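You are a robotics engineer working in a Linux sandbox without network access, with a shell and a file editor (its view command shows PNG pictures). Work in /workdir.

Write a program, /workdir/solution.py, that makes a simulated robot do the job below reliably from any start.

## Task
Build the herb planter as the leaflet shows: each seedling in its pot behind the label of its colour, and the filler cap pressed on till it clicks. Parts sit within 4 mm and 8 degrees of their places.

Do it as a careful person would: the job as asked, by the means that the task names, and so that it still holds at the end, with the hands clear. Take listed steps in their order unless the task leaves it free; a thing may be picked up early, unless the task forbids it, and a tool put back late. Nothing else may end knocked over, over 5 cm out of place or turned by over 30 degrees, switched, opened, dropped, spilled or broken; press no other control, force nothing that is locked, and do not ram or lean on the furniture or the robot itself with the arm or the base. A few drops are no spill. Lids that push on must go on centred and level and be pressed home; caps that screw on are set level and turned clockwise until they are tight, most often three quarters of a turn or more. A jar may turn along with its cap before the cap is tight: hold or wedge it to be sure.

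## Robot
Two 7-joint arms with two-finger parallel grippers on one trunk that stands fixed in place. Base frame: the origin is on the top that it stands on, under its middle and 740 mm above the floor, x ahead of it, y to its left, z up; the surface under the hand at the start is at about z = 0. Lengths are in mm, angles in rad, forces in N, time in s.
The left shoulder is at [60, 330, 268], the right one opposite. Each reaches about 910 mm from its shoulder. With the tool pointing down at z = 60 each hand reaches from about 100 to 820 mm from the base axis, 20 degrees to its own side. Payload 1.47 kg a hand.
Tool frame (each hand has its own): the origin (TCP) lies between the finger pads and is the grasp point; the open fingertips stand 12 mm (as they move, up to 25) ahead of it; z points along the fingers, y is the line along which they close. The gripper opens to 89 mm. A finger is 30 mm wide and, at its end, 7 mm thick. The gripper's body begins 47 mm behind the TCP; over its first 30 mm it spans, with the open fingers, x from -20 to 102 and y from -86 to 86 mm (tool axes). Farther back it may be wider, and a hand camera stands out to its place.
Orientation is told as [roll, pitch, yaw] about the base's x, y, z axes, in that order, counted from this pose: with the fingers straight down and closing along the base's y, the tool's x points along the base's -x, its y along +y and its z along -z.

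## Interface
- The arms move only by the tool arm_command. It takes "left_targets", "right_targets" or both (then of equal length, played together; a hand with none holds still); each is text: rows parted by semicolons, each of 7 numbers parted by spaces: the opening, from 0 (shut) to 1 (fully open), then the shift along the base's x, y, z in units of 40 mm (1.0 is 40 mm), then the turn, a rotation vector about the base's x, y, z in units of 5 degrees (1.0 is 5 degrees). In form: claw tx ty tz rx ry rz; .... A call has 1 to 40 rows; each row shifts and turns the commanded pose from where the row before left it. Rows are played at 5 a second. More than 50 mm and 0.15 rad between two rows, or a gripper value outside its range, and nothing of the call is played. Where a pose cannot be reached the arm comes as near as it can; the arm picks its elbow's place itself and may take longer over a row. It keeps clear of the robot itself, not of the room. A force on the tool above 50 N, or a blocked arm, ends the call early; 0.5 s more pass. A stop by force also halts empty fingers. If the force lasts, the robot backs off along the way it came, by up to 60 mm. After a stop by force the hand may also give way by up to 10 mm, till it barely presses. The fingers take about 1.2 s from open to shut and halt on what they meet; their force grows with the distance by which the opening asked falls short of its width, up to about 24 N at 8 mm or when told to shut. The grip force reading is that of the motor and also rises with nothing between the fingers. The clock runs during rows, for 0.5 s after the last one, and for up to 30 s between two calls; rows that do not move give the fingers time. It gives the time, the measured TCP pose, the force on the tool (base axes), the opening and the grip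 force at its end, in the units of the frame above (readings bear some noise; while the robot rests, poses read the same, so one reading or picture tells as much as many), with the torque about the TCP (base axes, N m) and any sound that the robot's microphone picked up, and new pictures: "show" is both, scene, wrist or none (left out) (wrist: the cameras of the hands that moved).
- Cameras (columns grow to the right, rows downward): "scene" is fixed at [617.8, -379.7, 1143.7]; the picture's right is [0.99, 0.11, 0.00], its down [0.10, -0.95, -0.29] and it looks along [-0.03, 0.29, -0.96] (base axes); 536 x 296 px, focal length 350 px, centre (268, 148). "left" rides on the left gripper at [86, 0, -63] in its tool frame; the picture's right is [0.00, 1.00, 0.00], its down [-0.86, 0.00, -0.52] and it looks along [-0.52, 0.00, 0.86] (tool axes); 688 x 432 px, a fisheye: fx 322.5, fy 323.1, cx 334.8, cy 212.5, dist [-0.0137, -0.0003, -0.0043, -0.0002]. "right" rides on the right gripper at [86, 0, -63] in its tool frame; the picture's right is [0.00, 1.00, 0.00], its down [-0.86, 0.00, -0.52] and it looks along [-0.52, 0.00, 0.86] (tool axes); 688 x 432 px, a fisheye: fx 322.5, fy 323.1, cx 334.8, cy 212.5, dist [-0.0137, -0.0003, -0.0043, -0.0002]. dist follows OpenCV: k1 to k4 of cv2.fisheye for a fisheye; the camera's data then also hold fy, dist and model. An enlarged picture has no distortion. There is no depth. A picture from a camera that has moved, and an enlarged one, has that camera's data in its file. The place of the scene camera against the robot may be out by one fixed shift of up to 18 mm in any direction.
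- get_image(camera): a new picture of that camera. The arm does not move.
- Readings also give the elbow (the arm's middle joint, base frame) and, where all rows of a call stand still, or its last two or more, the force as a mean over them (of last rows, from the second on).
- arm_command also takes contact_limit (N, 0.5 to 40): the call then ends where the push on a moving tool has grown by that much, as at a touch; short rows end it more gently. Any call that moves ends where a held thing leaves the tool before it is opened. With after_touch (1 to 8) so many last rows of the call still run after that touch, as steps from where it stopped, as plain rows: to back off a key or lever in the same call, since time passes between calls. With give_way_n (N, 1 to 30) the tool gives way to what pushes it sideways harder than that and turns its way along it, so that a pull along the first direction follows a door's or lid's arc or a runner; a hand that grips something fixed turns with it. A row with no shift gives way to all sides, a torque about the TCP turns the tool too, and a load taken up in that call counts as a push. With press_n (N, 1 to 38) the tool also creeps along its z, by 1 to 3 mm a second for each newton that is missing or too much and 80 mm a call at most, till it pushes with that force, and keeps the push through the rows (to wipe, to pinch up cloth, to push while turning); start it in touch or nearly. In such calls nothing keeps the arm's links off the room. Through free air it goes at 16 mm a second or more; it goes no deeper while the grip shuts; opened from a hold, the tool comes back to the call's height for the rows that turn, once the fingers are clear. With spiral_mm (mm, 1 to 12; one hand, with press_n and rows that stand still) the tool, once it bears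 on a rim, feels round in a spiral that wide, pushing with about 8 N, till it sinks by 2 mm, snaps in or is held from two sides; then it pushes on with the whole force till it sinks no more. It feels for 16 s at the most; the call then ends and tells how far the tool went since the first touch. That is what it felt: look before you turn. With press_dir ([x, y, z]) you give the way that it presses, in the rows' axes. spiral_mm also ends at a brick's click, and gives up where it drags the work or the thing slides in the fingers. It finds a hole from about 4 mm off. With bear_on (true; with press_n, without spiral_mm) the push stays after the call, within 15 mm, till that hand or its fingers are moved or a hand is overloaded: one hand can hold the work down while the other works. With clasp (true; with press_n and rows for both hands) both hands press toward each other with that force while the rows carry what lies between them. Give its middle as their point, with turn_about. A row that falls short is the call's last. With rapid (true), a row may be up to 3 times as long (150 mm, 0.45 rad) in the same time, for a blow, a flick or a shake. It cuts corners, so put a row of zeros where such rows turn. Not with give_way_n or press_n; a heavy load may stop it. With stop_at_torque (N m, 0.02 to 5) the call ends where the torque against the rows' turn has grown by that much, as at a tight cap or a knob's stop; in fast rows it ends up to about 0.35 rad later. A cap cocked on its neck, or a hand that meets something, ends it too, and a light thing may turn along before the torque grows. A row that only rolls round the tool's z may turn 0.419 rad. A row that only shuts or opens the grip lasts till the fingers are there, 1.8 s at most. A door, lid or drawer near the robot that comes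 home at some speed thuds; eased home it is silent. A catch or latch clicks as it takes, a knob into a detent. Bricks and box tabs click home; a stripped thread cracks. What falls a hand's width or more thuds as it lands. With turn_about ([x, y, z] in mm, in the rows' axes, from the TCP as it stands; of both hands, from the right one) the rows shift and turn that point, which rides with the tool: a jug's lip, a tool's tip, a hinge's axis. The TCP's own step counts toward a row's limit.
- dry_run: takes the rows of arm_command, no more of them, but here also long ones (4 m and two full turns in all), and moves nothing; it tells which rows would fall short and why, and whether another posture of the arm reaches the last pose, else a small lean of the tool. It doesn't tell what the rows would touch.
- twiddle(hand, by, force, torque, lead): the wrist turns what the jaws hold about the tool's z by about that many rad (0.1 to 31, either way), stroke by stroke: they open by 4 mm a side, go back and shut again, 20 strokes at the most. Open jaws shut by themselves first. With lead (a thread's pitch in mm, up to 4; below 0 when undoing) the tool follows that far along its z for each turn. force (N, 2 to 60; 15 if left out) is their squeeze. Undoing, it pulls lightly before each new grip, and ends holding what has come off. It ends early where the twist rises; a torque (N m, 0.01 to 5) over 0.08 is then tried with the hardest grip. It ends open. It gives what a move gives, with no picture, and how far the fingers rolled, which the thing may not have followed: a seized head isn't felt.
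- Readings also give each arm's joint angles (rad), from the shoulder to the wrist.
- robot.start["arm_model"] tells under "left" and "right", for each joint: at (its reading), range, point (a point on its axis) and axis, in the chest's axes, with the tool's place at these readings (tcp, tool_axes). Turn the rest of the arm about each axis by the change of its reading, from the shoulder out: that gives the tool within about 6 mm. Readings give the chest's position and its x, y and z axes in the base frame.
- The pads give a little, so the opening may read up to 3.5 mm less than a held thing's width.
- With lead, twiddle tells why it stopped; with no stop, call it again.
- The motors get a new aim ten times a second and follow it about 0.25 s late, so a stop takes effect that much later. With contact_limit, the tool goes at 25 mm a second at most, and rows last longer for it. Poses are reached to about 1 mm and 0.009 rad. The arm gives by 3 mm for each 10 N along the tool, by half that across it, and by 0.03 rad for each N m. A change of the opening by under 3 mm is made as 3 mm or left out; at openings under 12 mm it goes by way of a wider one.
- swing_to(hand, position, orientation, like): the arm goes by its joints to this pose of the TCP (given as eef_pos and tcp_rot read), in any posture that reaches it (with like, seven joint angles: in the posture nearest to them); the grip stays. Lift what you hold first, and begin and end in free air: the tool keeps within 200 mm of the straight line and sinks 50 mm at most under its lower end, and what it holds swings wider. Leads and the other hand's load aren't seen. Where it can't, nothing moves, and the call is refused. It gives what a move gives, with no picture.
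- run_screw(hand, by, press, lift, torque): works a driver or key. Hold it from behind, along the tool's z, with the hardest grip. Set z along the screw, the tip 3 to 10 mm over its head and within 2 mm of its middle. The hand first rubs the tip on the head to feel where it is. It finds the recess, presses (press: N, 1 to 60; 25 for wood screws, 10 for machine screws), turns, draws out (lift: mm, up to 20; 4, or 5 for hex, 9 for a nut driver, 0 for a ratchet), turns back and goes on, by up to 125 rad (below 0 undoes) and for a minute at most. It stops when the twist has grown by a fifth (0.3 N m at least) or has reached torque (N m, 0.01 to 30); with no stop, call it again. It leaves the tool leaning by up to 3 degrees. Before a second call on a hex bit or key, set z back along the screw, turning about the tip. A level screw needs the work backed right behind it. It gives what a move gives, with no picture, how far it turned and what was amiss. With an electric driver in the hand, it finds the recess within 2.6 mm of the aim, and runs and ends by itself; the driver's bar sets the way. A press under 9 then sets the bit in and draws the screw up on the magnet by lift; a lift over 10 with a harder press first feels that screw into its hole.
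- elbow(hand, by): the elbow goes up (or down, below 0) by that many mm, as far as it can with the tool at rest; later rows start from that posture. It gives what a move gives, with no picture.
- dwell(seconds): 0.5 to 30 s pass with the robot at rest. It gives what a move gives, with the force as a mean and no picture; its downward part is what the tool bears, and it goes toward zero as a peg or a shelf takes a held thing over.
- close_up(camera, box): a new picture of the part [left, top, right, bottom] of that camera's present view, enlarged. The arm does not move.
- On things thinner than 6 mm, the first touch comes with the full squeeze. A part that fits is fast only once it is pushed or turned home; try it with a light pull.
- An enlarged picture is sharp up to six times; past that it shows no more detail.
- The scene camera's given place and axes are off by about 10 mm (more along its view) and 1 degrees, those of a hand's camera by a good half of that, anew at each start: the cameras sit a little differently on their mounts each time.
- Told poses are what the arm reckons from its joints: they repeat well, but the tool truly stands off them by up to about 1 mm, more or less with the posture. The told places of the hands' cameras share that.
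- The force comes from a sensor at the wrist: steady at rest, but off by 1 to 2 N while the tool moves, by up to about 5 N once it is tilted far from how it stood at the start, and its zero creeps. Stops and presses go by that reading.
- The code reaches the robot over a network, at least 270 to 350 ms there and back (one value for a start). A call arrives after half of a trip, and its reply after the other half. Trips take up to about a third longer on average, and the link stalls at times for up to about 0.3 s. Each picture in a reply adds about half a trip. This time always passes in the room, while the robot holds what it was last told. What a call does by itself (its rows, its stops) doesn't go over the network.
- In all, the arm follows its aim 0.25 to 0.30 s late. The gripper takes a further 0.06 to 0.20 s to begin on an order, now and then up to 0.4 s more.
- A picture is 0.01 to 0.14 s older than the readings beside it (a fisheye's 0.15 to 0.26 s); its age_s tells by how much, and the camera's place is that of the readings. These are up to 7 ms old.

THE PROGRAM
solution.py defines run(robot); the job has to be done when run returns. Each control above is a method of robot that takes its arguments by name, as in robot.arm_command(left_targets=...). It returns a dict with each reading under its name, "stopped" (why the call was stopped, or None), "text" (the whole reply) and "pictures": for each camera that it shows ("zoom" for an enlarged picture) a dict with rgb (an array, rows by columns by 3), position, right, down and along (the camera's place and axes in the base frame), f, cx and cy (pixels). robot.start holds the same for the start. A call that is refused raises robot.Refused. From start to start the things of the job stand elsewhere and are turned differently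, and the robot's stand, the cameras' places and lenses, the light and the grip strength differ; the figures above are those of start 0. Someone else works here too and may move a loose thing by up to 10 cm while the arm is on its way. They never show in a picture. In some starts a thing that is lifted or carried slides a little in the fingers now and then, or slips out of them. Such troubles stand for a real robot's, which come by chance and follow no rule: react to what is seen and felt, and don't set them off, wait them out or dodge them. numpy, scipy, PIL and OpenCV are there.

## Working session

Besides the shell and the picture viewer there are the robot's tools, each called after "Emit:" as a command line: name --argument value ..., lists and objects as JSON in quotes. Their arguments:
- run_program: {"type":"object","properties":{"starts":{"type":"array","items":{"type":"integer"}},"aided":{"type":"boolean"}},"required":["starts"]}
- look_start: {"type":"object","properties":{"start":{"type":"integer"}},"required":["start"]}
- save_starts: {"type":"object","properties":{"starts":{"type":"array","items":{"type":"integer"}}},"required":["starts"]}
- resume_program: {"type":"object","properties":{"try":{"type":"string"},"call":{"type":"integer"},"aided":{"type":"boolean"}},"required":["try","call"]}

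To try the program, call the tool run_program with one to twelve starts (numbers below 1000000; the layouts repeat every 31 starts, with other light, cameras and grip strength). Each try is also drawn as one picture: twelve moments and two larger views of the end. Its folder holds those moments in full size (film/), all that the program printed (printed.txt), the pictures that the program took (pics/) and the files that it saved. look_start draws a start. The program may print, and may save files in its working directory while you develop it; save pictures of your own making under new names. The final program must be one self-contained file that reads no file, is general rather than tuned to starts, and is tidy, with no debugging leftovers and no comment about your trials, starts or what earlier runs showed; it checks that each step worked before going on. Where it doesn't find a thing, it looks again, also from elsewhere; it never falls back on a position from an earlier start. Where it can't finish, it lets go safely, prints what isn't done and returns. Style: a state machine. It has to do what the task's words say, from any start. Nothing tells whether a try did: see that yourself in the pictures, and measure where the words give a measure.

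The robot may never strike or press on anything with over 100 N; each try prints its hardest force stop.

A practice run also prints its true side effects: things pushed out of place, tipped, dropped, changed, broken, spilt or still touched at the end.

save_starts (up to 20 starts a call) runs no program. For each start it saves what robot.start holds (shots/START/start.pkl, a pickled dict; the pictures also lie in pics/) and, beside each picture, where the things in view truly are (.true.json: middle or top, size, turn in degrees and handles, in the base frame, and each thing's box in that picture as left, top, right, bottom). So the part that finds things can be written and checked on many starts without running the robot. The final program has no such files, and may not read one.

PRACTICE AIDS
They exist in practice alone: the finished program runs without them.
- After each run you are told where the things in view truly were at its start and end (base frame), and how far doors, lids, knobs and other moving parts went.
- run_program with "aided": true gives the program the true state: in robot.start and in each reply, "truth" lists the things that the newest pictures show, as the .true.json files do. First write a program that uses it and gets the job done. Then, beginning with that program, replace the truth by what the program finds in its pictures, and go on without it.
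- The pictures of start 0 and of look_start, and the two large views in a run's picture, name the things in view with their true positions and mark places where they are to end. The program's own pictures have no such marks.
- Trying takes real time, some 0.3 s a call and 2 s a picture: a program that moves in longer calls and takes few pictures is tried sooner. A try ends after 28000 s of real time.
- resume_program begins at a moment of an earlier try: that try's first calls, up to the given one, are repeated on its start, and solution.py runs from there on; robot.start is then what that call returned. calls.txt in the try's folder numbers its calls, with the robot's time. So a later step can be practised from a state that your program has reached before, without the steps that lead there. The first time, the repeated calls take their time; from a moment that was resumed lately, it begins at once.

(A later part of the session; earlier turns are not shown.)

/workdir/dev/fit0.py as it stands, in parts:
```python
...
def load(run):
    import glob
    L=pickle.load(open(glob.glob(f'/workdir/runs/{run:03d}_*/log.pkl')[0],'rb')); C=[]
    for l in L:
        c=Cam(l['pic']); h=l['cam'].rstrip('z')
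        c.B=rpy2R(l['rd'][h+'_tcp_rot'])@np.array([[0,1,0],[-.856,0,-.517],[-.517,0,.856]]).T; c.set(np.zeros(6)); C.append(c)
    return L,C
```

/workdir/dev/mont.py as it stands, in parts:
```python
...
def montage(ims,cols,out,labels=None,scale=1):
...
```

```bash
cd /workdir; cat dev/cam0.py; cat dev/fit0.py; cat dev/e3.py; cat dev/mont.py
```

```text
import numpy as np, cv2, pickle
from scipy.spatial.transform import Rotation as Rot
from scipy.optimize import least_squares
R0=np.diag([-1.,1.,-1.])
def rpy2R(r): return Rot.from_euler('xyz',r).as_matrix()@R0
class Cam:
    def __init__(s,pic,corr=np.zeros(6),base=None):
        s.pic=pic; s.rgb=pic['rgb']; s.f=pic['f']; s.fy=pic.get('fy',pic['f']); s.cx=pic['cx']; s.cy=pic['cy']; s.k=pic.get('dist')
        A=np.array([pic['right'],pic['down'],pic['along']]).T; U,_,V=np.linalg.svd(A); s.A0=U@V; s.p0=np.array(pic['position'],float)
        s.B=s.A0 if base is None else base.A0
        s.set(corr)
    def set(s,c):
        s.p=s.p0+s.B@c[:3]; s.A=s.B@Rot.from_rotvec(c[3:]).as_matrix()@s.B.T@s.A0; return s
    def proj(s,P):
        q=(np.asarray(P,float)-s.p)@s.A
        if s.k is None: return np.stack([s.f*q[...,0]/q[...,2]+s.cx,s.fy*q[...,1]/q[...,2]+s.cy],-1)
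        r=np.hypot(q[...,0],q[...,1])+1e-9; t=np.arctan2(r,q[...,2]); k=s.k; t2=t*t
        d=t*(1+t2*(k[0]+t2*(k[1]+t2*(k[2]+t2*k[3]))))/r
        return np.stack([s.f*q[...,0]*d+s.cx,s.fy*q[...,1]*d+s.cy],-1)
    def local(s,uv):
        uv=np.asarray(uv,float); x=(uv[...,0]-s.cx)/s.f; y=(uv[...,1]-s.cy)/s.fy
        if s.k is None: d=np.stack([x,y,np.ones_like(x)],-1); return d/np.linalg.norm(d,axis=-1,keepdims=True)
        r=np.hypot(x,y)+1e-9; t=r.copy(); k=s.k
        for _ in range(8): t2=t*t; t=r/(1+t2*(k[0]+t2*(k[1]+t2*(k[2]+t2*k[3]))))
        return np.stack([np.sin(t)*x/r,np.sin(t)*y/r,np.cos(t)],-1)
    def ray(s,uv): return s.local(uv)@s.A.T
    def hit(s,uv,z):
        d=s.ray(uv); return s.p+d*((z-s.p[2])/d[...,2])[...,None]
    def ortho(s,x0,x1,y0,y1,z,res=1.):
        X,Y=np.meshgrid(np.arange(x0,x1,res),np.arange(y1,y0,-res)); P=np.dstack([X,Y,np.full_like(X,z)]); uv=s.proj(P).astype(np.float32)
        return cv2.remap(s.rgb,uv[...,0],uv[...,1],cv2.INTER_CUBIC),P,uv
from cam0 import *
from scipy.ndimage import gaussian_filter1d
class Shape:
    """rings (x,y,z,r), lines, cones; solids for hiding"""
    def __init__(s): s.rings=[]; s.lines=[]; s.cones=[]; s.solid=[]; s.void=[]
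    def turned(s,prof,x=0,y=0,skip=(),hollow=False):
        for i,(r,z) in enumerate(prof):
            if i not in skip: s.rings.append((x,y,z,r))
        for (r0,z0),(r1,z1) in zip(prof,prof[1:]):
            if abs(z1-z0)>1e-6:
                (s.void if hollow else s.solid).append(('c',x,y,z0,z1,r0,r1))
                if not hollow and abs(z1-z0)>3: s.cones.append((x,y,z0,z1,r0,r1))
        return s
    def box(s,x,y,z0,z1,l,w,hollow=False,edges='tbv'):
        (s.void if hollow else s.solid).append(('b',x,y,z0,z1,l/2,w/2))
        c=[(x+a*l/2,y+b*w/2) for a,b in((1,1),(-1,1),(-1,-1),(1,-1))]
        for a,b in zip(c,c[1:]+c[:1]):
            if 't' in edges: s.lines.append(((*a,z1),(*b,z1)))
            if 'b' in edges: s.lines.append(((*a,z0),(*b,z0)))
            if 'v' in edges: s.lines.append(((*a,z0),(*a,z1)))
        return s
    def inside(s,P,m=.15):
        def one(p,m,mz):
            k,x,y,z0,z1,a,b=p; ok=(P[...,2]>=min(z0,z1)+mz)&(P[...,2]<=max(z0,z1)-mz)
            if k=='b': return ok&(np.abs(P[...,0]-x)<a-m)&(np.abs(P[...,1]-y)<b-m)
            return ok&(np.hypot(P[...,0]-x,P[...,1]-y)<a+(b-a)*(P[...,2]-z0)/(z1-z0)-m)
        r=np.zeros(P.shape[:-1],bool)
        for p in s.solid: r|=one(p,m,0.01)
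        for p in s.void: r&=~one(p,-m,-m)
        return r
    def edges(s,eye,counts=None,step=2.5):
        P=[];T=[];N=[]; it=iter(counts) if counts else None
        def cnt(L): n=next(it) if it else max(2,int(L/step)); N.append(n); return n
        for x,y,z,r in s.rings:
            n=cnt(max(2*np.pi*r,24*step)); a=(np.arange(n)+.5)*2*np.pi/n; c,sn=np.cos(a),np.sin(a)
            P.append(np.c_[x+r*c,y+r*sn,np.full(n,z)]); T.append(np.c_[-sn,c,0*c])
        L=list(s.lines)
        for x,y,z0,z1,r0,r1 in s.cones:
            k=(r1-r0)/(z1-z0); d=np.hypot(eye[0]-x,eye[1]-y); a0=np.arctan2(eye[1]-y,eye[0]-x)
            da=np.arccos(np.clip((r0+k*(eye[2]-z0))/d,-1,1))
            for a in(a0-da,a0+da): L.append(((x+r0*np.cos(a),y+r0*np.sin(a),z0),(x+r1*np.cos(a),y+r1*np.sin(a),z1)))
        for a,b in L:
            a,b=np.array(a,float),np.array(b,float); l=np.linalg.norm(b-a); n=cnt(l); t=(np.arange(n)+.5)/n
            P.append(a+t[:,None]*(b-a)); T.append(np.tile((b-a)/l,(n,1)))
        return np.concatenate(P),np.concatenate(T),N
    def hides(s,P,eye,reach=90):
        d=eye-P; d/=np.linalg.norm(d,axis=1)[:,None]; t=np.r_[.4,.8,1.3,2,3,4,5.5,7,np.arange(9,reach,2.5)]
        return s.inside(P[:,None]+d[:,None]*t[None,:,None]).any(1)
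def profiles(img,uv,n,S,ds=.5):
    s=np.arange(-S,S+ds/2,ds); t=np.c_[-n[:,1],n[:,0]]; acc=0
    for o in(-1.,0,1.):
        q=(uv[:,None]+n[:,None]*s[None,:,None]+o*t[:,None]).astype(np.float32)
        acc=acc+cv2.remap(img,q[...,0],q[...,1],cv2.INTER_CUBIC,borderMode=cv2.BORDER_REPLICATE)/3
    g=gaussian_filter1d(acc,.8/ds,axis=1,order=1,mode='nearest')/ds
    return s,np.linalg.norm(g,axis=2)
def match(cam,P,T,S,sig,thr=2.):
    uv=cam.proj(P); t=cam.proj(P+.1*T)-uv; ln=np.linalg.norm(t,axis=1); t/=ln[:,None]+1e-12; n=np.c_[-t[:,1],t[:,0]]
    H,W=cam.rgb.shape[:2]; ok=(uv[:,0]>4)&(uv[:,0]<W-5)&(uv[:,1]>4)&(uv[:,1]<H-5)
    if cam.k is not None: ok&=~((uv[:,1]>270)&(np.abs(np.abs(uv[:,0]-cam.cx)-185)<95))&(np.hypot(uv[:,0]-cam.cx,uv[:,1]-cam.cy)<300)
    s,E=profiles(cam.rgb.astype(np.float32),np.nan_to_num(uv).clip(-50,900),n,S)
    pk=np.zeros_like(E,bool); pk[:,1:-1]=(E[:,1:-1]>E[:,:-2])&(E[:,1:-1]>=E[:,2:])&(E[:,1:-1]>thr)
    sc=pk*np.sqrt(E)*np.exp(-.5*(s/sig)**2); j=sc.argmax(1).clip(1,len(s)-2); i=np.arange(len(j)); ok&=sc[i,j]>0
    a,b,c=E[i,j-1],E[i,j],E[i,j+1]; off=s[j]+.5*np.clip(.5*(a-c)/(a-2*b+c-1e-9),-1,1)
    return uv+n*off[:,None],n,ok,np.minimum(b/15,1)
def measure(make,par,free,cams,corr,fitcorr=False,perview=.0,sigs=(2,1.3,.8,.5,.4,.3),out=None):
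    """par has x,y,z,yaw,rx,ry plus dims"""
    par=dict(par); n=len(free); x=np.r_[[par[k] for k in free],corr if fitcorr else [],np.zeros(6*len(cams) if perview else 0)]
    def apply(x):
        q=dict(par); q.update(zip(free,x[:n])); c=x[n:n+6] if fitcorr else corr; pv=x[len(x)-6*len(cams):].reshape(-1,6) if perview else np.zeros((len(cams),6))
        for k,v in zip(cams,pv): k.set(c+v*[1,1,1,.001,.001,.001])
        return q,make(q),Rot.from_euler('xyz',[q.get('rx',0),q.get('ry',0),q.get('yaw',0)],degrees=True).as_matrix(),np.array([q['x'],q['y'],q['z']])
    for sg in sigs:
        q,sh,R,t=apply(x); M=[]
        for c in cams:
            eye=(c.p-t)@R; P,T,N=sh.edges(eye,step=1.5); vis=~sh.hides(P,eye); px=c.f/np.linalg.norm(eye)
            u,nn,ok,w=match(c,P@R.T+t,T@R.T,max(3,3*sg*px),max(sg*px,.8)); ok&=vis; M.append((N,ok,u,nn,w,px,vis))
        def res(x):
            q,sh,R,t=apply(x); o=[]
            for c,(N,ok,u,nn,w,px,_) in zip(cams,M):
                P=sh.edges((c.p-t)@R,N)[0][ok]; o.append(((c.proj(P@R.T+t)-u[ok])*nn[ok]).sum(1)*np.sqrt(w[ok])/max(.3,.1*px))
            return np.concatenate(o)
        for _ in range(3):
            r=res(x); e=np.ones(len(x))*1e-2
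            if fitcorr: e[n+3:n+6]=1e-4
            J=np.array([(res(x+np.eye(len(x))[i]*e[i])-r)/e[i] for i in range(len(x))]).T; w=1/(1+(r/max(1,sg*3))**2)
            pr=np.full(len(x),1e-2); mu=np.zeros(len(x))
            if perview: pr[-6*len(cams):]=30/perview**2; mu[-6*len(cams):]=x[-6*len(cams):]
            x=x-np.linalg.solve(J.T@(J*w[:,None])+np.diag(pr),J.T@(w*r)+pr*mu)
    q,sh,R,t=apply(x); print({k:round(float(q[k]),2) for k in free},'med',np.median(np.abs(res(x))).round(2))
    if fitcorr: print('corr',x[n:n+3].round(2),np.degrees(x[n+3:n+6]).round(3))
    if perview: print(x[-6*len(cams):].reshape(-1,6).round(2).tolist())
    if out:
        from mont import montage
        ims=[]
        for c,m in zip(cams,M):
            im=c.rgb.copy(); P=sh.edges((c.p-t)@R,m[0])[0]
            for u,ok,v in zip(c.proj(P@R.T+t),m[1],m[6]):
                if v and np.isfinite(u).all() and np.abs(u).max()<2000: cv2.circle(im,tuple(int(round(a)) for a in u),1 if c.k is None else 0,(0,255,0) if ok else (255,0,255),-1)
            ims.append(im)
        montage(ims[:4],2,out)
    return q,(x[n:n+6] if fitcorr else corr)
def load(run):
    import glob
    L=pickle.load(open(glob.glob(f'/workdir/runs/{run:03d}_*/log.pkl')[0],'rb')); C=[]
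    for l in L:
        c=Cam(l['pic']); h=l['cam'].rstrip('z')
        c.B=rpy2R(l['rd'][h+'_tcp_rot'])@np.array([[0,1,0],[-.856,0,-.517],[-.517,0,.856]]).T; c.set(np.zeros(6)); C.append(c)
    return L,C
def run(robot):
    b=Bot(robot); K={h:Kin(robot.start,h) for h in('left','right')}; h='right'
    np.set_printoptions(suppress=True,precision=2,linewidth=150)
    def swing(h,p,R):
        q,e,_=K[h].solve(p,R)
        b.last=robot.swing_to(hand=h,position=[float(v) for v in p],orientation=[float(v) for v in Rot.from_matrix(R@R0.T).as_euler('xyz')],like=[float(v) for v in q])
    def say(t):
        l=b.last; print(t,l['clock'],l[h+'_eef_pos'],'F',l[h+'_contact_force'],'M',l[h+'_moment'],'w',l[h+'_gripper_width'],'g',l[h+'_grip_force'],(l['stopped'] or '')[:50],{k:v for k,v in l.items() if 'sound' in k or 'hear' in k})
    def tip(w): return np.interp(w,[0,15,30,45,60,89],[24.6,25.3,25,23.5,21.2,12.4])
    def dw(t): b.last=robot.dwell(seconds=.6); say(t)
    def truth(name,near):
        T=robot.get_image(camera='scene')['truth']; T=[t for t in T if name in t['name']]
        t=min(T,key=lambda t:np.hypot(*(np.array(t['centre'][:2])-near))); print('   truth',t['name'],t['centre'],t['yaw'],t['tilt']); return t
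    def pick(xy,ztip,w,R,wopen):
        P=np.array([*xy,ztip])-R[:,2]*tip(w); p,_=b.pose(h)
        b.go(h,[p[0],p[1],190],still=0); b.claw[h]=wopen/89; b.go(h,[P[0],P[1],190],R,still=0); b.go(h,P+[0,0,25],still=2); b.go(h,P,still=2,step=10); dw('at'); b.grip(h,0); say('shut')
        b.go(h,P+[0,0,30],step=10); dw('lifted'); return P
    def show(tag,dz):
        p,R=b.pose(h); b.go(h,[p[0],p[1],190],still=0); b.go(h,np.array([430,-60,150+dz])-R[:,2]*20,still=2); b.snap(h,tag); b.zoom('left',[335-65,212-65,335+65,212+65],tag)
    def place(xy,ztip,w,R,wopen,lim=3):
        P=np.array([*xy,ztip])-R[:,2]*tip(w); p,_=b.pose(h)
        b.go(h,[p[0],p[1],max(190,p[2])],still=0); b.go(h,[P[0],P[1],190],R,still=0); b.go(h,P+[0,0,48],still=2); dw('hover'); b.snap(h,'hover');b.go(h,P+[0,0,48],still=1)
        b.go(h,P-[0,0,3],still=0,step=3,contact_limit=lim); say('down, want z %.1f'%P[2]); 
        if wopen: b.grip(h,wopen); b.go(h,P+[0,0,70])
        return P
    swing('left',[330,330,300],tool(180)); swing(h,[400,-200,280],tool(-180))
    R=tool(-180)
    P=pick((430,-96-50.5),10+49-28,11,R,36); b.snap(h,'trough'); truth('trough',(430,-96))
    b.go(h,P+[0,-175,30],step=20); dw('over'); truth('trough',(430,-270)); b.go(h,P+[0,-175,-13],still=0,step=3,contact_limit=8); say('set'); b.grip(h,36); b.go(h,P+[0,-175,70])
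    t=truth('trough',(430,-270)); c=np.array(t['centre'][:2])
    R=tool(-90); P=pick((440,55),17,41,R,62); b.snap(h,'deck'); truth('deck',(430,41))
    place(c+[10,14],17-28+47.5,41,R,62,lim=4); truth('deck',c)
    b.go(h,[430,-270,200],tool(-180))
    Rl=tool(-90,55); cam=np.array([430,-60,150])-230*(Rl@np.array([-.517,0,.856])); pl=cam-Rl@np.array([86,0,-63.])
    swing('left',pl+[0,100,80],tool(-90+30,30)); b.go('left',pl,Rl); b.say('left','obs')
    R=tool(-180)
    pick((225,-119),10+40-10,49,R,65); show('pot',20); place(c+[-95,14],47.5+3.5,49,R,60); truth('pot',c)
    pick((620,-119),10+46-10,32,R,50); show('seedling',5); place(c+[-95,14],47.5-26.5+3+36,32,R,44); truth('perilla seed',c)
    pick((118,-216),80-11,14,tool(-130,25),34); b.go(h,[250,-180,190]); show('cloche',30); place(c+[-95,14],47.5+69,14,tool(-180,25),34); truth('cloche',c)
    R=tool(-270); b.go(h,[450,-150,190],tool(-200)); pick((692,-119),10+42-12,38,R,54); show('label',10); place(c+[-95,-37],47.5+30,38,R,54); truth('basil label',c)
    b.go(h,[450,-150,190],tool(-200))
    R=tool(-155,-25); pick((765,26),10+76-18,15,R,36); show('gauge',25); place(c+[104,26],47.5+12.4-40+58,15,R,36); truth('gauge',c)
    R=tool(-160,-15); pick((765,-74),10+19-5,26,R,44); show('cap',0); P=place(c+[104,-22],47.5+12.4-8+14,26,R,0,lim=3); truth('cap',c)
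    for i in range(10):
        b.send(h,[np.r_[0,0,0,-1/40,0,0,0],np.r_[0,np.zeros(6)]]); say('push'); print('     ',[x for x in b.last['text'].split('\n') if not x.startswith(('left','right','chest','clock'))])
        if b.last['right_contact_force'][2]>30: break
    truth('cap',c); b.grip(h,44); b.go(h,P+[0,0,90]); b.snap(h,'end'); b.save()
import sys,pickle,cv2,numpy as np
def montage(ims,cols,out,labels=None,scale=1):
    h=max(i.shape[0] for i in ims); w=max(i.shape[1] for i in ims)
    rows=(len(ims)+cols-1)//cols; M=np.zeros((rows*h,cols*w,3),np.uint8)
    for k,i in enumerate(ims):
        r,c=divmod(k,cols); i=np.ascontiguousarray(i).copy()
        if i.ndim==2: i=np.dstack([i]*3)
        if labels: cv2.putText(i,str(labels[k]),(4,16),0,.55,(0,0,0),3); cv2.putText(i,str(labels[k]),(4,16),0,.55,(255,255,0),1)
        M[r*h:r*h+i.shape[0],c*w:c*w+i.shape[1]]=i
    if scale!=1: M=cv2.resize(M,None,fx=scale,fy=scale,interpolation=cv2.INTER_AREA if scale<1 else cv2.INTER_CUBIC)
    cv2.imwrite(out,M[...,::-1])
if __name__=='__main__':
    L=pickle.load(open(sys.argv[1]+'/log.pkl','rb')); idx=eval(sys.argv[2]); 
    montage([L[i]['pic']['rgb'] for i in idx],int(sys.argv[3]),sys.argv[4],[f"{i} {L[i]['tag']}" for i in idx],float(sys.argv[5]) if len(sys.argv)>5 else 1)
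```

```bash
cd /workdir; python3 - <<'E'
import pickle
for r in ['004_start11','005_start11','006_start11']:
    L=pickle.load(open(f'runs/{r}/log.pkl','rb'))
    print(r,[(i,l['tag'],l['cam']) for i,l in enumerate(L)])
E
ls runs/003_start0 runs/003_start0/pics | head -40; cat tools_truth.py; python3 tools_truth.py 11
```

```text
004_start11 [(0, 'deck', 'right'), (1, 'deck', 'rightz'), (2, 'deckA', 'right'), (3, 'deckA', 'rightz'), (4, 'deckB', 'right'), (5, 'deckB', 'rightz'), (6, 'trough', 'right'), (7, 'trough', 'rightz'), (8, 'troughA', 'right'), (9, 'troughA', 'rightz'), (10, 'pot', 'right'), (11, 'pot', 'rightz'), (12, 'cloche', 'right'), (13, 'cloche', 'rightz'), (14, 'seed', 'right'), (15, 'seed', 'rightz'), (16, 'label', 'right'), (17, 'label', 'rightz'), (18, 'cap', 'right'), (19, 'cap', 'rightz'), (20, 'gauge', 'right'), (21, 'gauge', 'rightz')]
005_start11 [(0, 'deck', 'right'), (1, 'deck', 'rightz'), (2, 'deck', 'right'), (3, 'deck', 'rightz'), (4, 'deck', 'right'), (5, 'deck', 'rightz'), (6, 'deck', 'right'), (7, 'deck', 'rightz'), (8, 'deck', 'right'), (9, 'deck', 'rightz'), (10, 'deck', 'right'), (11, 'deck', 'rightz'), (12, 'pot', 'right'), (13, 'pot', 'rightz'), (14, 'pot', 'right'), (15, 'pot', 'rightz'), (16, 'cloche', 'right'), (17, 'cloche', 'rightz'), (18, 'cloche', 'right'), (19, 'cloche', 'rightz'), (20, 'touch89', 'right'), (21, 'touch60', 'right'), (22, 'touch45', 'right'), (23, 'touch30', 'right'), (24, 'touch15', 'right'), (25, 'touch0', 'right')]
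006_start11 [(0, 'trough', 'right'), (1, 'deck', 'right'), (2, 'hover', 'right'), (3, 'pot', 'right'), (4, 'pot', 'leftz'), (5, 'hover', 'right'), (6, 'seedling', 'right'), (7, 'seedling', 'leftz'), (8, 'hover', 'right'), (9, 'cloche', 'right'), (10, 'cloche', 'leftz'), (11, 'hover', 'right'), (12, 'label', 'right'), (13, 'label', 'leftz'), (14, 'hover', 'right'), (15, 'gauge', 'right'), (16, 'gauge', 'leftz'), (17, 'hover', 'right'), (18, 'cap', 'right'), (19, 'cap', 'leftz'), (20, 'hover', 'right'), (21, 'end', 'right')]
runs/003_start0:
calls.txt
film
film.png
pics
printed.txt
solution.py

runs/003_start0/pics:
000_left.json
000_left.png
000_right.json
000_right.png
000_scene.json
000_scene.png
001_zoom.json
001_zoom.png
002_zoom.json
002_zoom.png
003_zoom.json
003_zoom.png
004_zoom.json
004_zoom.png
005_zoom.json
005_zoom.png
import json,sys,glob
for s in map(int,sys.argv[1:]):
    seen={}
    for c in ['scene','left','right']:
        for t in json.load(open(f'shots/{s}/pics/000_{c}.true.json'))['things']:
            seen[(t['name'],tuple(t['centre']))]=t
    print('--',s)
    for k in sorted(seen):
        t=seen[k]; print('   ',t['name'],t['centre'],t['size'],t['yaw'],t['tilt'],t['foot_top_z'],{a:b for a,b in t.items() if a not in('name','centre','size','yaw','tilt','foot_top_z','box')} or '')
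-- 11
    clay herb pot [225.0, -119.0, 30.0] [49.0, 49.0, 40.0] 0.0 0 [10.0, 50.0] 
    clay herb pot [225.0, -24.0, 30.0] [49.0, 49.0, 40.0] 0.0 0 [10.0, 50.0] 
    clay herb pot [225.0, 71.0, 30.0] [49.0, 49.0, 40.0] 0.0 0 [10.0, 50.0] 
    filler cap [765.0, -74.0, 20.0] [26.0, 26.0, 19.0] 0.0 0 [10.0, 29.0] 
    glazed trough [430.0, -96.0, 35.0] [272.0, 112.0, 49.0] 0.0 0 [10.0, 59.0] 
    golden marjoram label [692.0, -24.0, 31.0] [38.0, 6.0, 42.0] 0.0 0 [10.0, 52.0] 
    golden marjoram seedling [620.0, 71.0, 44.0] [32.0, 32.0, 68.0] 0.0 0 [10.0, 78.0] 
    herb cloche [115.0, -24.0, 50.0] [56.0, 56.0, 80.0] 0.0 0 [10.0, 90.0] 
    herb cloche [118.0, -216.0, 40.0] [56.0, 56.0, 80.0] -52.0 0 [0.0, 80.0] 
    herb cloche [147.0, 118.0, 50.0] [56.0, 56.0, 80.0] -30.0 0 [10.0, 90.0] 
    planter deck [430.0, 41.0, 32.0] [258.0, 98.0, 20.0] 0.0 0 [22.0, 42.0] 
    red perilla label [692.0, 71.0, 31.0] [38.0, 6.0, 42.0] 0.0 0 [10.0, 52.0] 
    red perilla seedling [620.0, -119.0, 44.0] [32.0, 32.0, 68.0] 0.0 0 [10.0, 78.0] 
    sweet basil label [692.0, -119.0, 31.0] [38.0, 6.0, 42.0] 0.0 0 [10.0, 52.0] 
    sweet basil seedling [620.0, -24.0, 44.0] [32.0, 32.0, 68.0] 0.0 0 [10.0, 78.0] 
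    water gauge [765.0, 26.0, 48.0] [15.0, 15.0, 76.0] 0.0 0 [10.0, 86.0] 
```

View /workdir/start0/pics/000_scene.png

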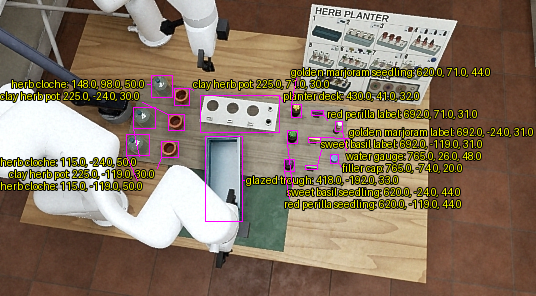

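```bash
cd /workdir; python3 dev/mont.py runs/004_start11 '[0,6,10,12,14,16]' 2 /tmp/m1.png; python3 dev/mont.py runs/006_start11 '[2,5,8,11,14,17,20,21]' 2 /tmp/m2.png
```

```text
(no output)
```

View /tmp/m1.png

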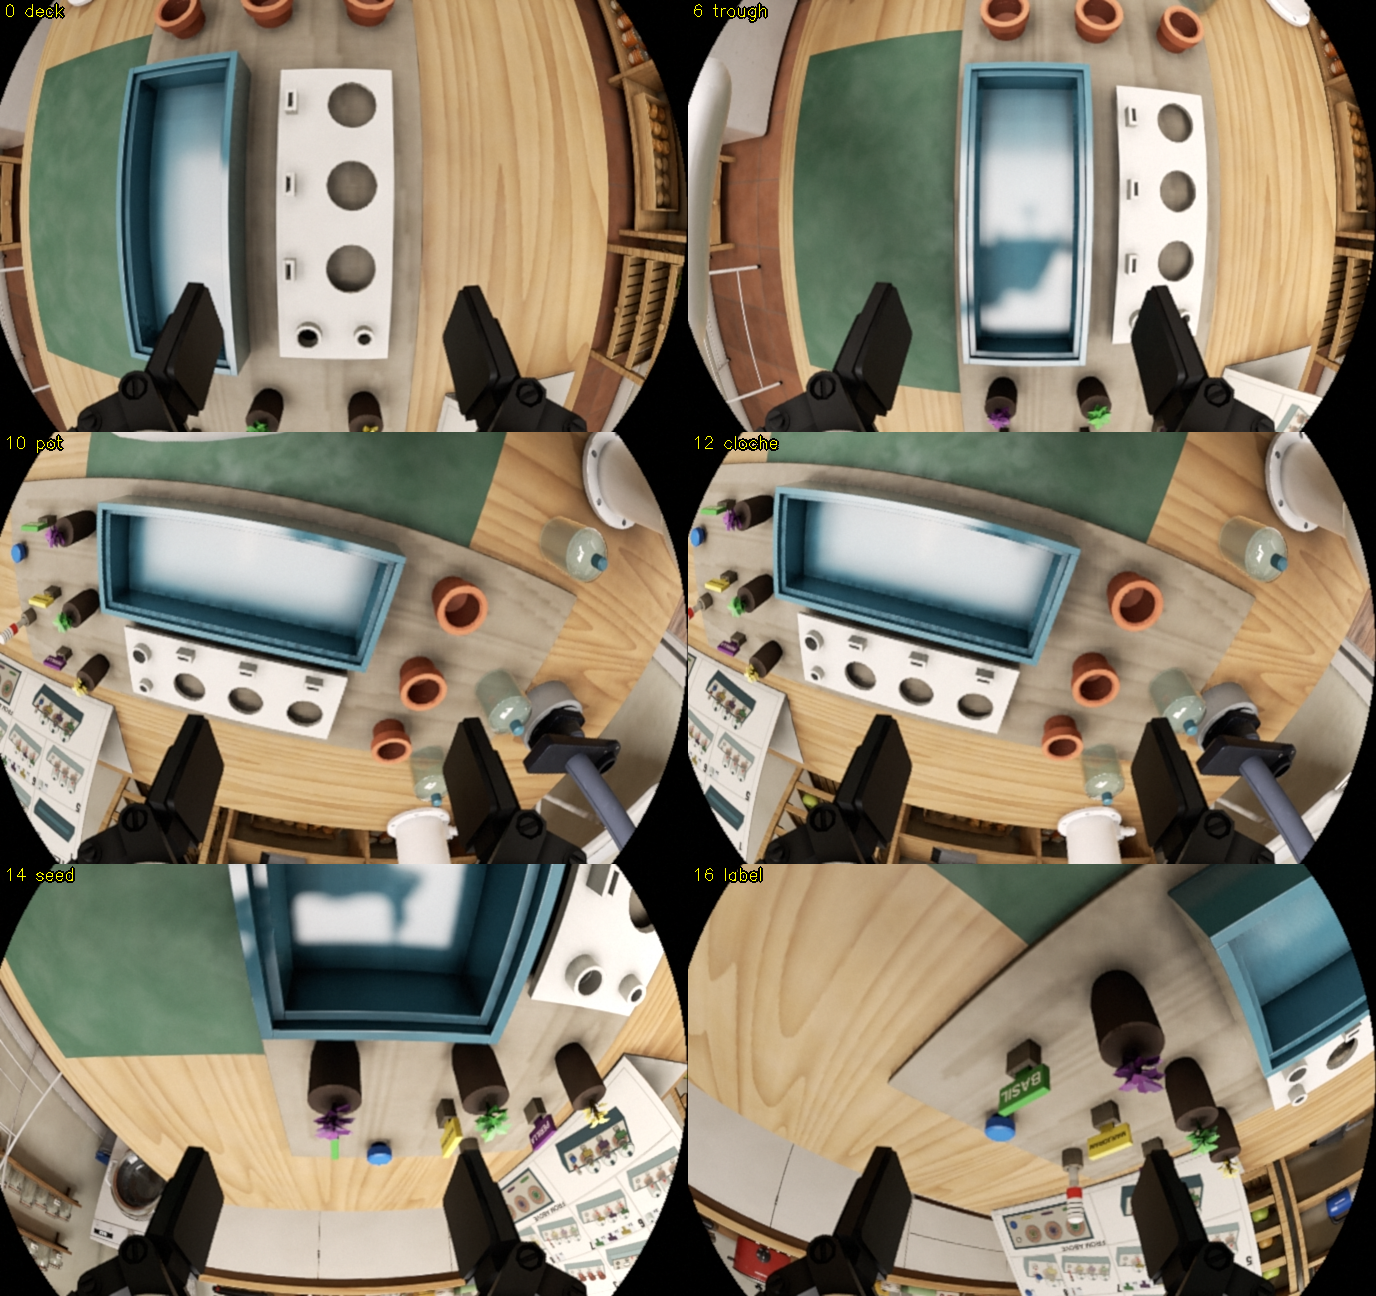

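View /tmp/m2.png

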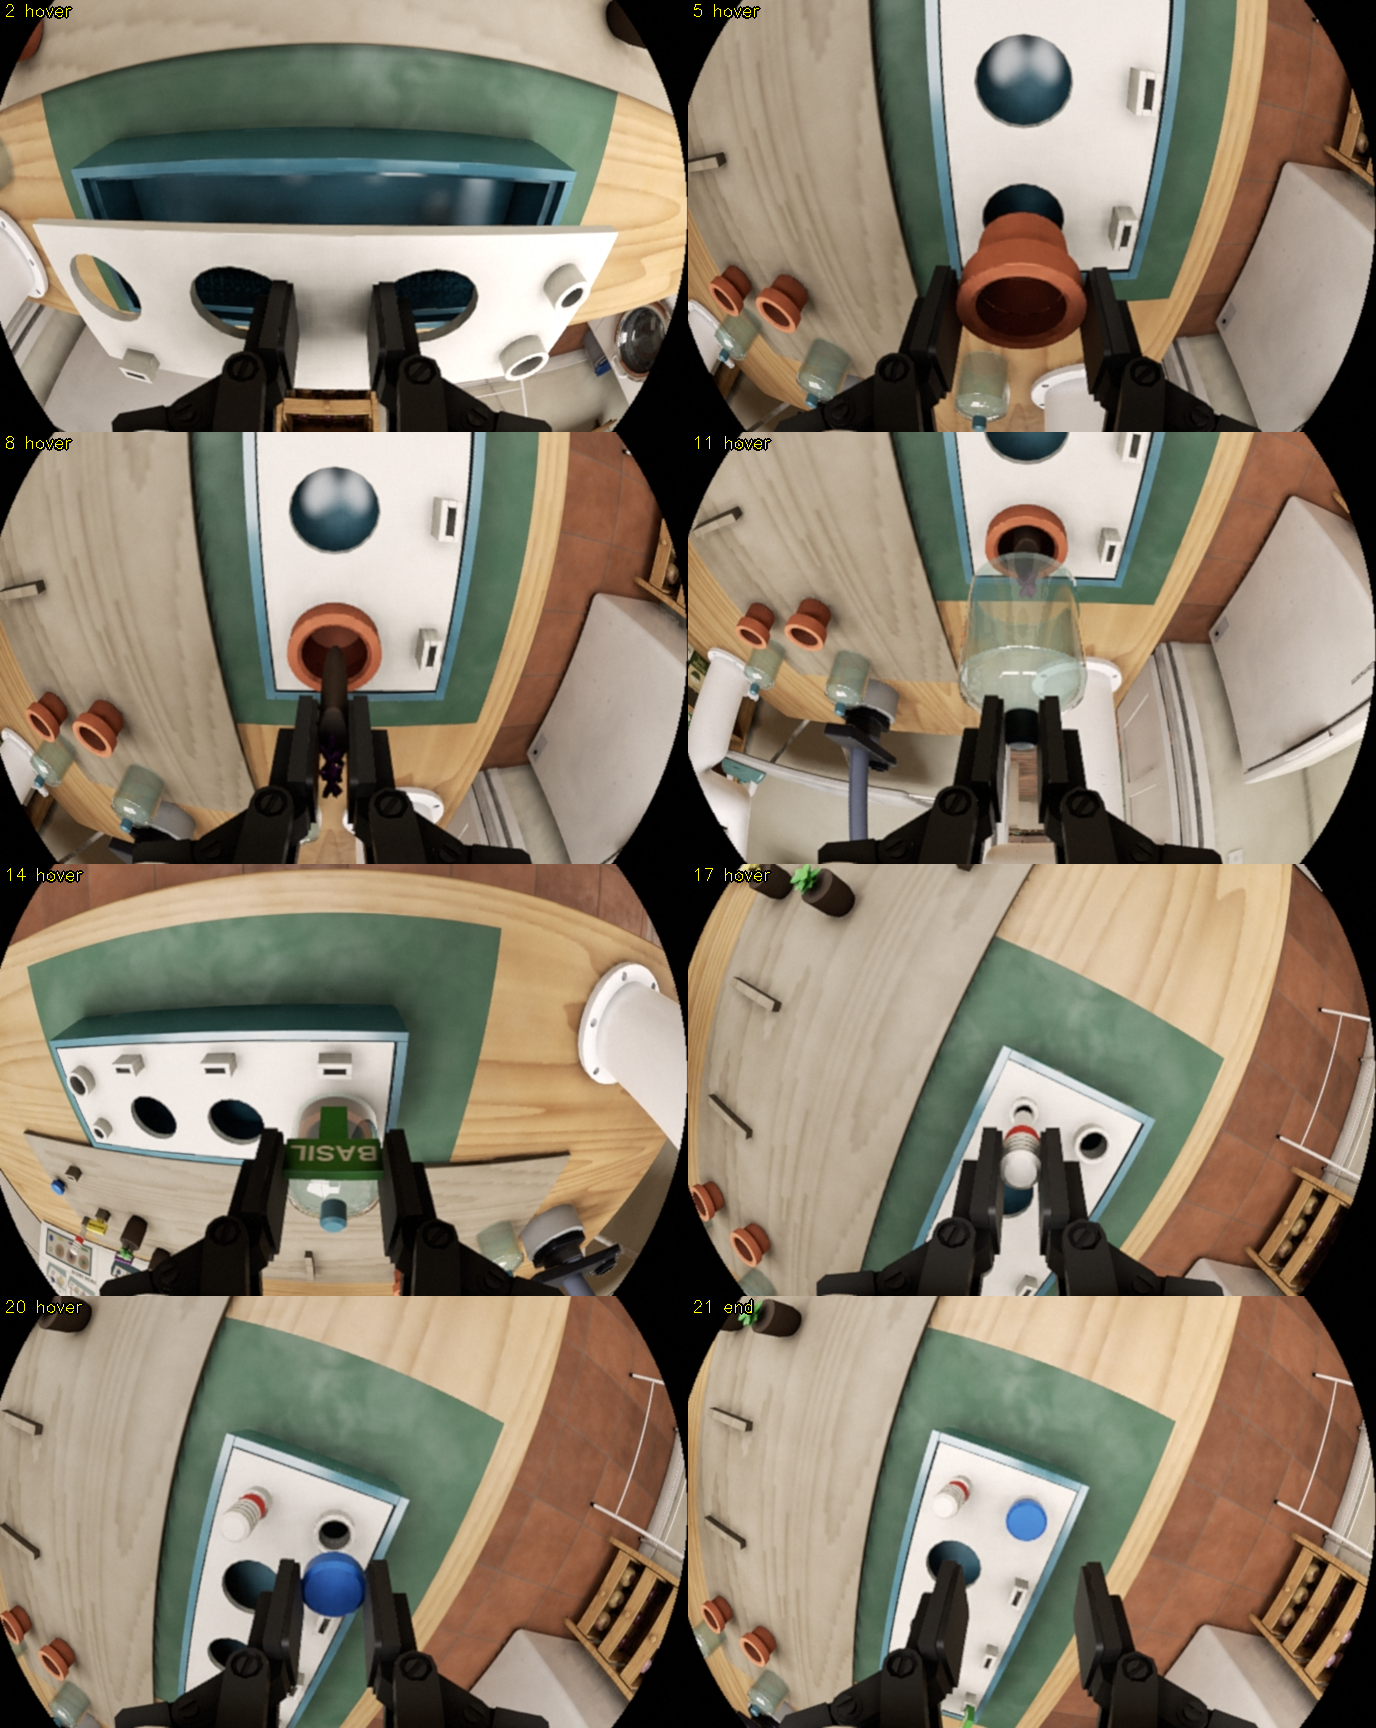

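```bash
cd /workdir; python3 - <<'E'
import cv2,sys
sys.path.insert(0,'dev')
from mont import montage
ims=[cv2.imread(f'runs/003_start0/pics/00{i}_zoom.png')[...,::-1] for i in range(1,6)]
print([i.shape for i in ims])
montage(ims,2,'/tmp/m1.png')
E
cat runs/003_start0/solution.py; python3 tools_truth.py 0 1 2 3 | head -80
```

```text
[(296, 536, 3), (296, 536, 3), (296, 536, 3), (296, 536, 3), (296, 536, 3)]
import numpy as np, cv2
def run(robot):
    z=robot.close_up(camera='scene',box=[295,0,465,110])
    print(z['text'])
    for i,b in enumerate([[300,10,385,60],[375,10,460,60],[295,45,380,100],[360,55,445,110]]):
        z=robot.close_up(camera='scene',box=b)
    print({k:v for k,v in z['pictures']['zoom'].items() if k!='rgb'}, z['pictures']['zoom']['rgb'].shape)
-- 0
    clay herb pot [225.0, -119.0, 30.0] [49.0, 49.0, 40.0] 0.0 0 [10.0, 50.0] 
    clay herb pot [225.0, -24.0, 30.0] [49.0, 49.0, 40.0] 0.0 0 [10.0, 50.0] 
    clay herb pot [225.0, 71.0, 30.0] [49.0, 49.0, 40.0] 0.0 0 [10.0, 50.0] 
    filler cap [765.0, -74.0, 20.0] [26.0, 26.0, 19.0] 0.0 0 [10.0, 29.0] 
    glazed trough [418.0, -192.0, 33.0] [272.0, 112.0, 49.0] 99.0 3 [0.0, 66.0] 
    golden marjoram label [692.0, -24.0, 31.0] [38.0, 6.0, 42.0] 0.0 0 [10.0, 52.0] 
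    golden marjoram seedling [620.0, 71.0, 44.0] [32.0, 32.0, 68.0] 0.0 0 [10.0, 78.0] 
    herb cloche [115.0, -119.0, 50.0] [56.0, 56.0, 80.0] 0.0 0 [10.0, 90.0] 
    herb cloche [115.0, -24.0, 50.0] [56.0, 56.0, 80.0] 0.0 0 [10.0, 90.0] 
    herb cloche [148.0, 98.0, 50.0] [56.0, 56.0, 80.0] 40.0 0 [10.0, 90.0] 
    planter deck [430.0, 41.0, 32.0] [258.0, 98.0, 20.0] 0.0 0 [22.0, 42.0] 
    red perilla label [692.0, 71.0, 31.0] [38.0, 6.0, 42.0] 0.0 0 [10.0, 52.0] 
    red perilla seedling [620.0, -119.0, 44.0] [32.0, 32.0, 68.0] 0.0 0 [10.0, 78.0] 
    sweet basil label [692.0, -119.0, 31.0] [38.0, 6.0, 42.0] 0.0 0 [10.0, 52.0] 
    sweet basil seedling [620.0, -24.0, 44.0] [32.0, 32.0, 68.0] 0.0 0 [10.0, 78.0] 
    water gauge [765.0, 26.0, 48.0] [15.0, 15.0, 76.0] 0.0 0 [10.0, 86.0] 
-- 1
    clay herb pot [225.0, -119.0, 30.0] [49.0, 49.0, 40.0] 0.0 0 [10.0, 50.0] 
    clay herb pot [225.0, -24.0, 30.0] [49.0, 49.0, 40.0] 0.0 0 [10.0, 50.0] 
    clay herb pot [226.0, 85.0, 30.0] [49.0, 49.0, 40.0] -40.0 0 [10.0, 50.0] 
    filler cap [765.0, -74.0, 20.0] [26.0, 26.0, 19.0] 0.0 0 [10.0, 29.0] 
    glazed trough [383.0, -182.0, 34.0] [272.0, 112.0, 49.0] -110.0 4 [0.0, 67.0] 
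    golden marjoram label [692.0, -24.0, 31.0] [38.0, 6.0, 42.0] 0.0 0 [10.0, 52.0] 
    golden marjoram seedling [620.0, 71.0, 44.0] [32.0, 32.0, 68.0] 0.0 0 [10.0, 78.0] 
    herb cloche [101.0, 153.0, 45.0] [56.0, 56.0, 80.0] -169.0 11 [-1.0, 90.0] 
    herb cloche [115.0, -119.0, 50.0] [56.0, 56.0, 80.0] 0.0 0 [10.0, 90.0] 
    herb cloche [115.0, -24.0, 50.0] [56.0, 56.0, 80.0] 0.0 0 [10.0, 90.0] 
    planter deck [430.0, 41.0, 32.0] [258.0, 98.0, 20.0] 0.0 0 [22.0, 42.0] 
    red perilla label [692.0, 71.0, 31.0] [38.0, 6.0, 42.0] 0.0 0 [10.0, 52.0] 
    red perilla seedling [620.0, -119.0, 44.0] [32.0, 32.0, 68.0] 0.0 0 [10.0, 78.0] 
    sweet basil label [692.0, -119.0, 31.0] [38.0, 6.0, 42.0] 0.0 0 [10.0, 52.0] 
    sweet basil seedling [620.0, -24.0, 44.0] [32.0, 32.0, 68.0] 0.0 0 [10.0, 78.0] 
    water gauge [765.0, 26.0, 48.0] [15.0, 15.0, 76.0] 0.0 0 [10.0, 86.0] 
-- 2
    clay herb pot [225.0, -119.0, 30.0] [49.0, 49.0, 40.0] 0.0 0 [10.0, 50.0] 
    clay herb pot [225.0, -24.0, 30.0] [49.0, 49.0, 40.0] 0.0 0 [10.0, 50.0] 
    clay herb pot [225.0, 71.0, 30.0] [49.0, 49.0, 40.0] 0.0 0 [10.0, 50.0] 
    filler cap [765.0, -74.0, 20.0] [26.0, 26.0, 19.0] 0.0 0 [10.0, 29.0] 
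    glazed trough [430.0, -96.0, 35.0] [272.0, 112.0, 49.0] 0.0 0 [10.0, 59.0] 
    golden marjoram label [692.0, -24.0, 31.0] [38.0, 6.0, 42.0] 0.0 0 [10.0, 52.0] 
    golden marjoram seedling [620.0, 71.0, 44.0] [32.0, 32.0, 68.0] 0.0 0 [10.0, 78.0] 
    herb cloche [58.0, -200.0, 40.0] [56.0, 56.0, 80.0] -10.0 0 [0.0, 80.0] 
    herb cloche [114.0, 116.0, 50.0] [56.0, 56.0, 80.0] -66.0 0 [10.0, 90.0] 
    herb cloche [115.0, -24.0, 50.0] [56.0, 56.0, 80.0] 0.0 0 [10.0, 90.0] 
    planter deck [430.0, 41.0, 32.0] [258.0, 98.0, 20.0] 0.0 0 [22.0, 42.0] 
    red perilla label [692.0, 71.0, 31.0] [38.0, 6.0, 42.0] 0.0 0 [10.0, 52.0] 
    red perilla seedling [620.0, -119.0, 44.0] [32.0, 32.0, 68.0] 0.0 0 [10.0, 78.0] 
    sweet basil label [692.0, -119.0, 31.0] [38.0, 6.0, 42.0] 0.0 0 [10.0, 52.0] 
    sweet basil seedling [620.0, -24.0, 44.0] [32.0, 32.0, 68.0] 0.0 0 [10.0, 78.0] 
    water gauge [765.0, 26.0, 48.0] [15.0, 15.0, 76.0] 0.0 0 [10.0, 86.0] 
-- 3
    clay herb pot [225.0, -119.0, 30.0] [49.0, 49.0, 40.0] 0.0 0 [10.0, 50.0] 
    clay herb pot [225.0, -24.0, 30.0] [49.0, 49.0, 40.0] 0.0 0 [10.0, 50.0] 
    clay herb pot [225.0, 71.0, 30.0] [49.0, 49.0, 40.0] 0.0 0 [10.0, 50.0] 
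    filler cap [779.0, -73.0, 20.0] [26.0, 26.0, 19.0] -54.0 0 [10.0, 29.0] 
    glazed trough [430.0, -96.0, 35.0] [272.0, 112.0, 49.0] 0.0 0 [10.0, 59.0] 
    golden marjoram label [692.0, -24.0, 31.0] [38.0, 6.0, 42.0] 0.0 0 [10.0, 52.0] 
    golden marjoram seedling [620.0, 71.0, 44.0] [32.0, 32.0, 68.0] 0.0 0 [10.0, 78.0] 
    herb cloche [115.0, -119.0, 50.0] [56.0, 56.0, 80.0] 0.0 0 [10.0, 90.0] 
    herb cloche [115.0, -24.0, 50.0] [56.0, 56.0, 80.0] 0.0 0 [10.0, 90.0] 
    herb cloche [138.0, 101.0, 50.0] [56.0, 56.0, 80.0] 4.0 0 [10.0, 90.0] 
    planter deck [430.0, 41.0, 32.0] [258.0, 98.0, 20.0] 0.0 0 [22.0, 42.0] 
    red perilla label [692.0, 71.0, 31.0] [38.0, 6.0, 42.0] 0.0 0 [10.0, 52.0] 
    red perilla seedling [620.0, -119.0, 44.0] [32.0, 32.0, 68.0] 0.0 0 [10.0, 78.0] 
    sweet basil label [692.0, -119.0, 31.0] [38.0, 6.0, 42.0] 0.0 0 [10.0, 52.0] 
    sweet basil seedling [603.0, -14.0, 44.0] [32.0, 32.0, 68.0] -27.0 0 [10.0, 78.0] 
    water gauge [765.0, 26.0, 48.0] [15.0, 15.0, 76.0] 0.0 0 [10.0, 86.0] 
```

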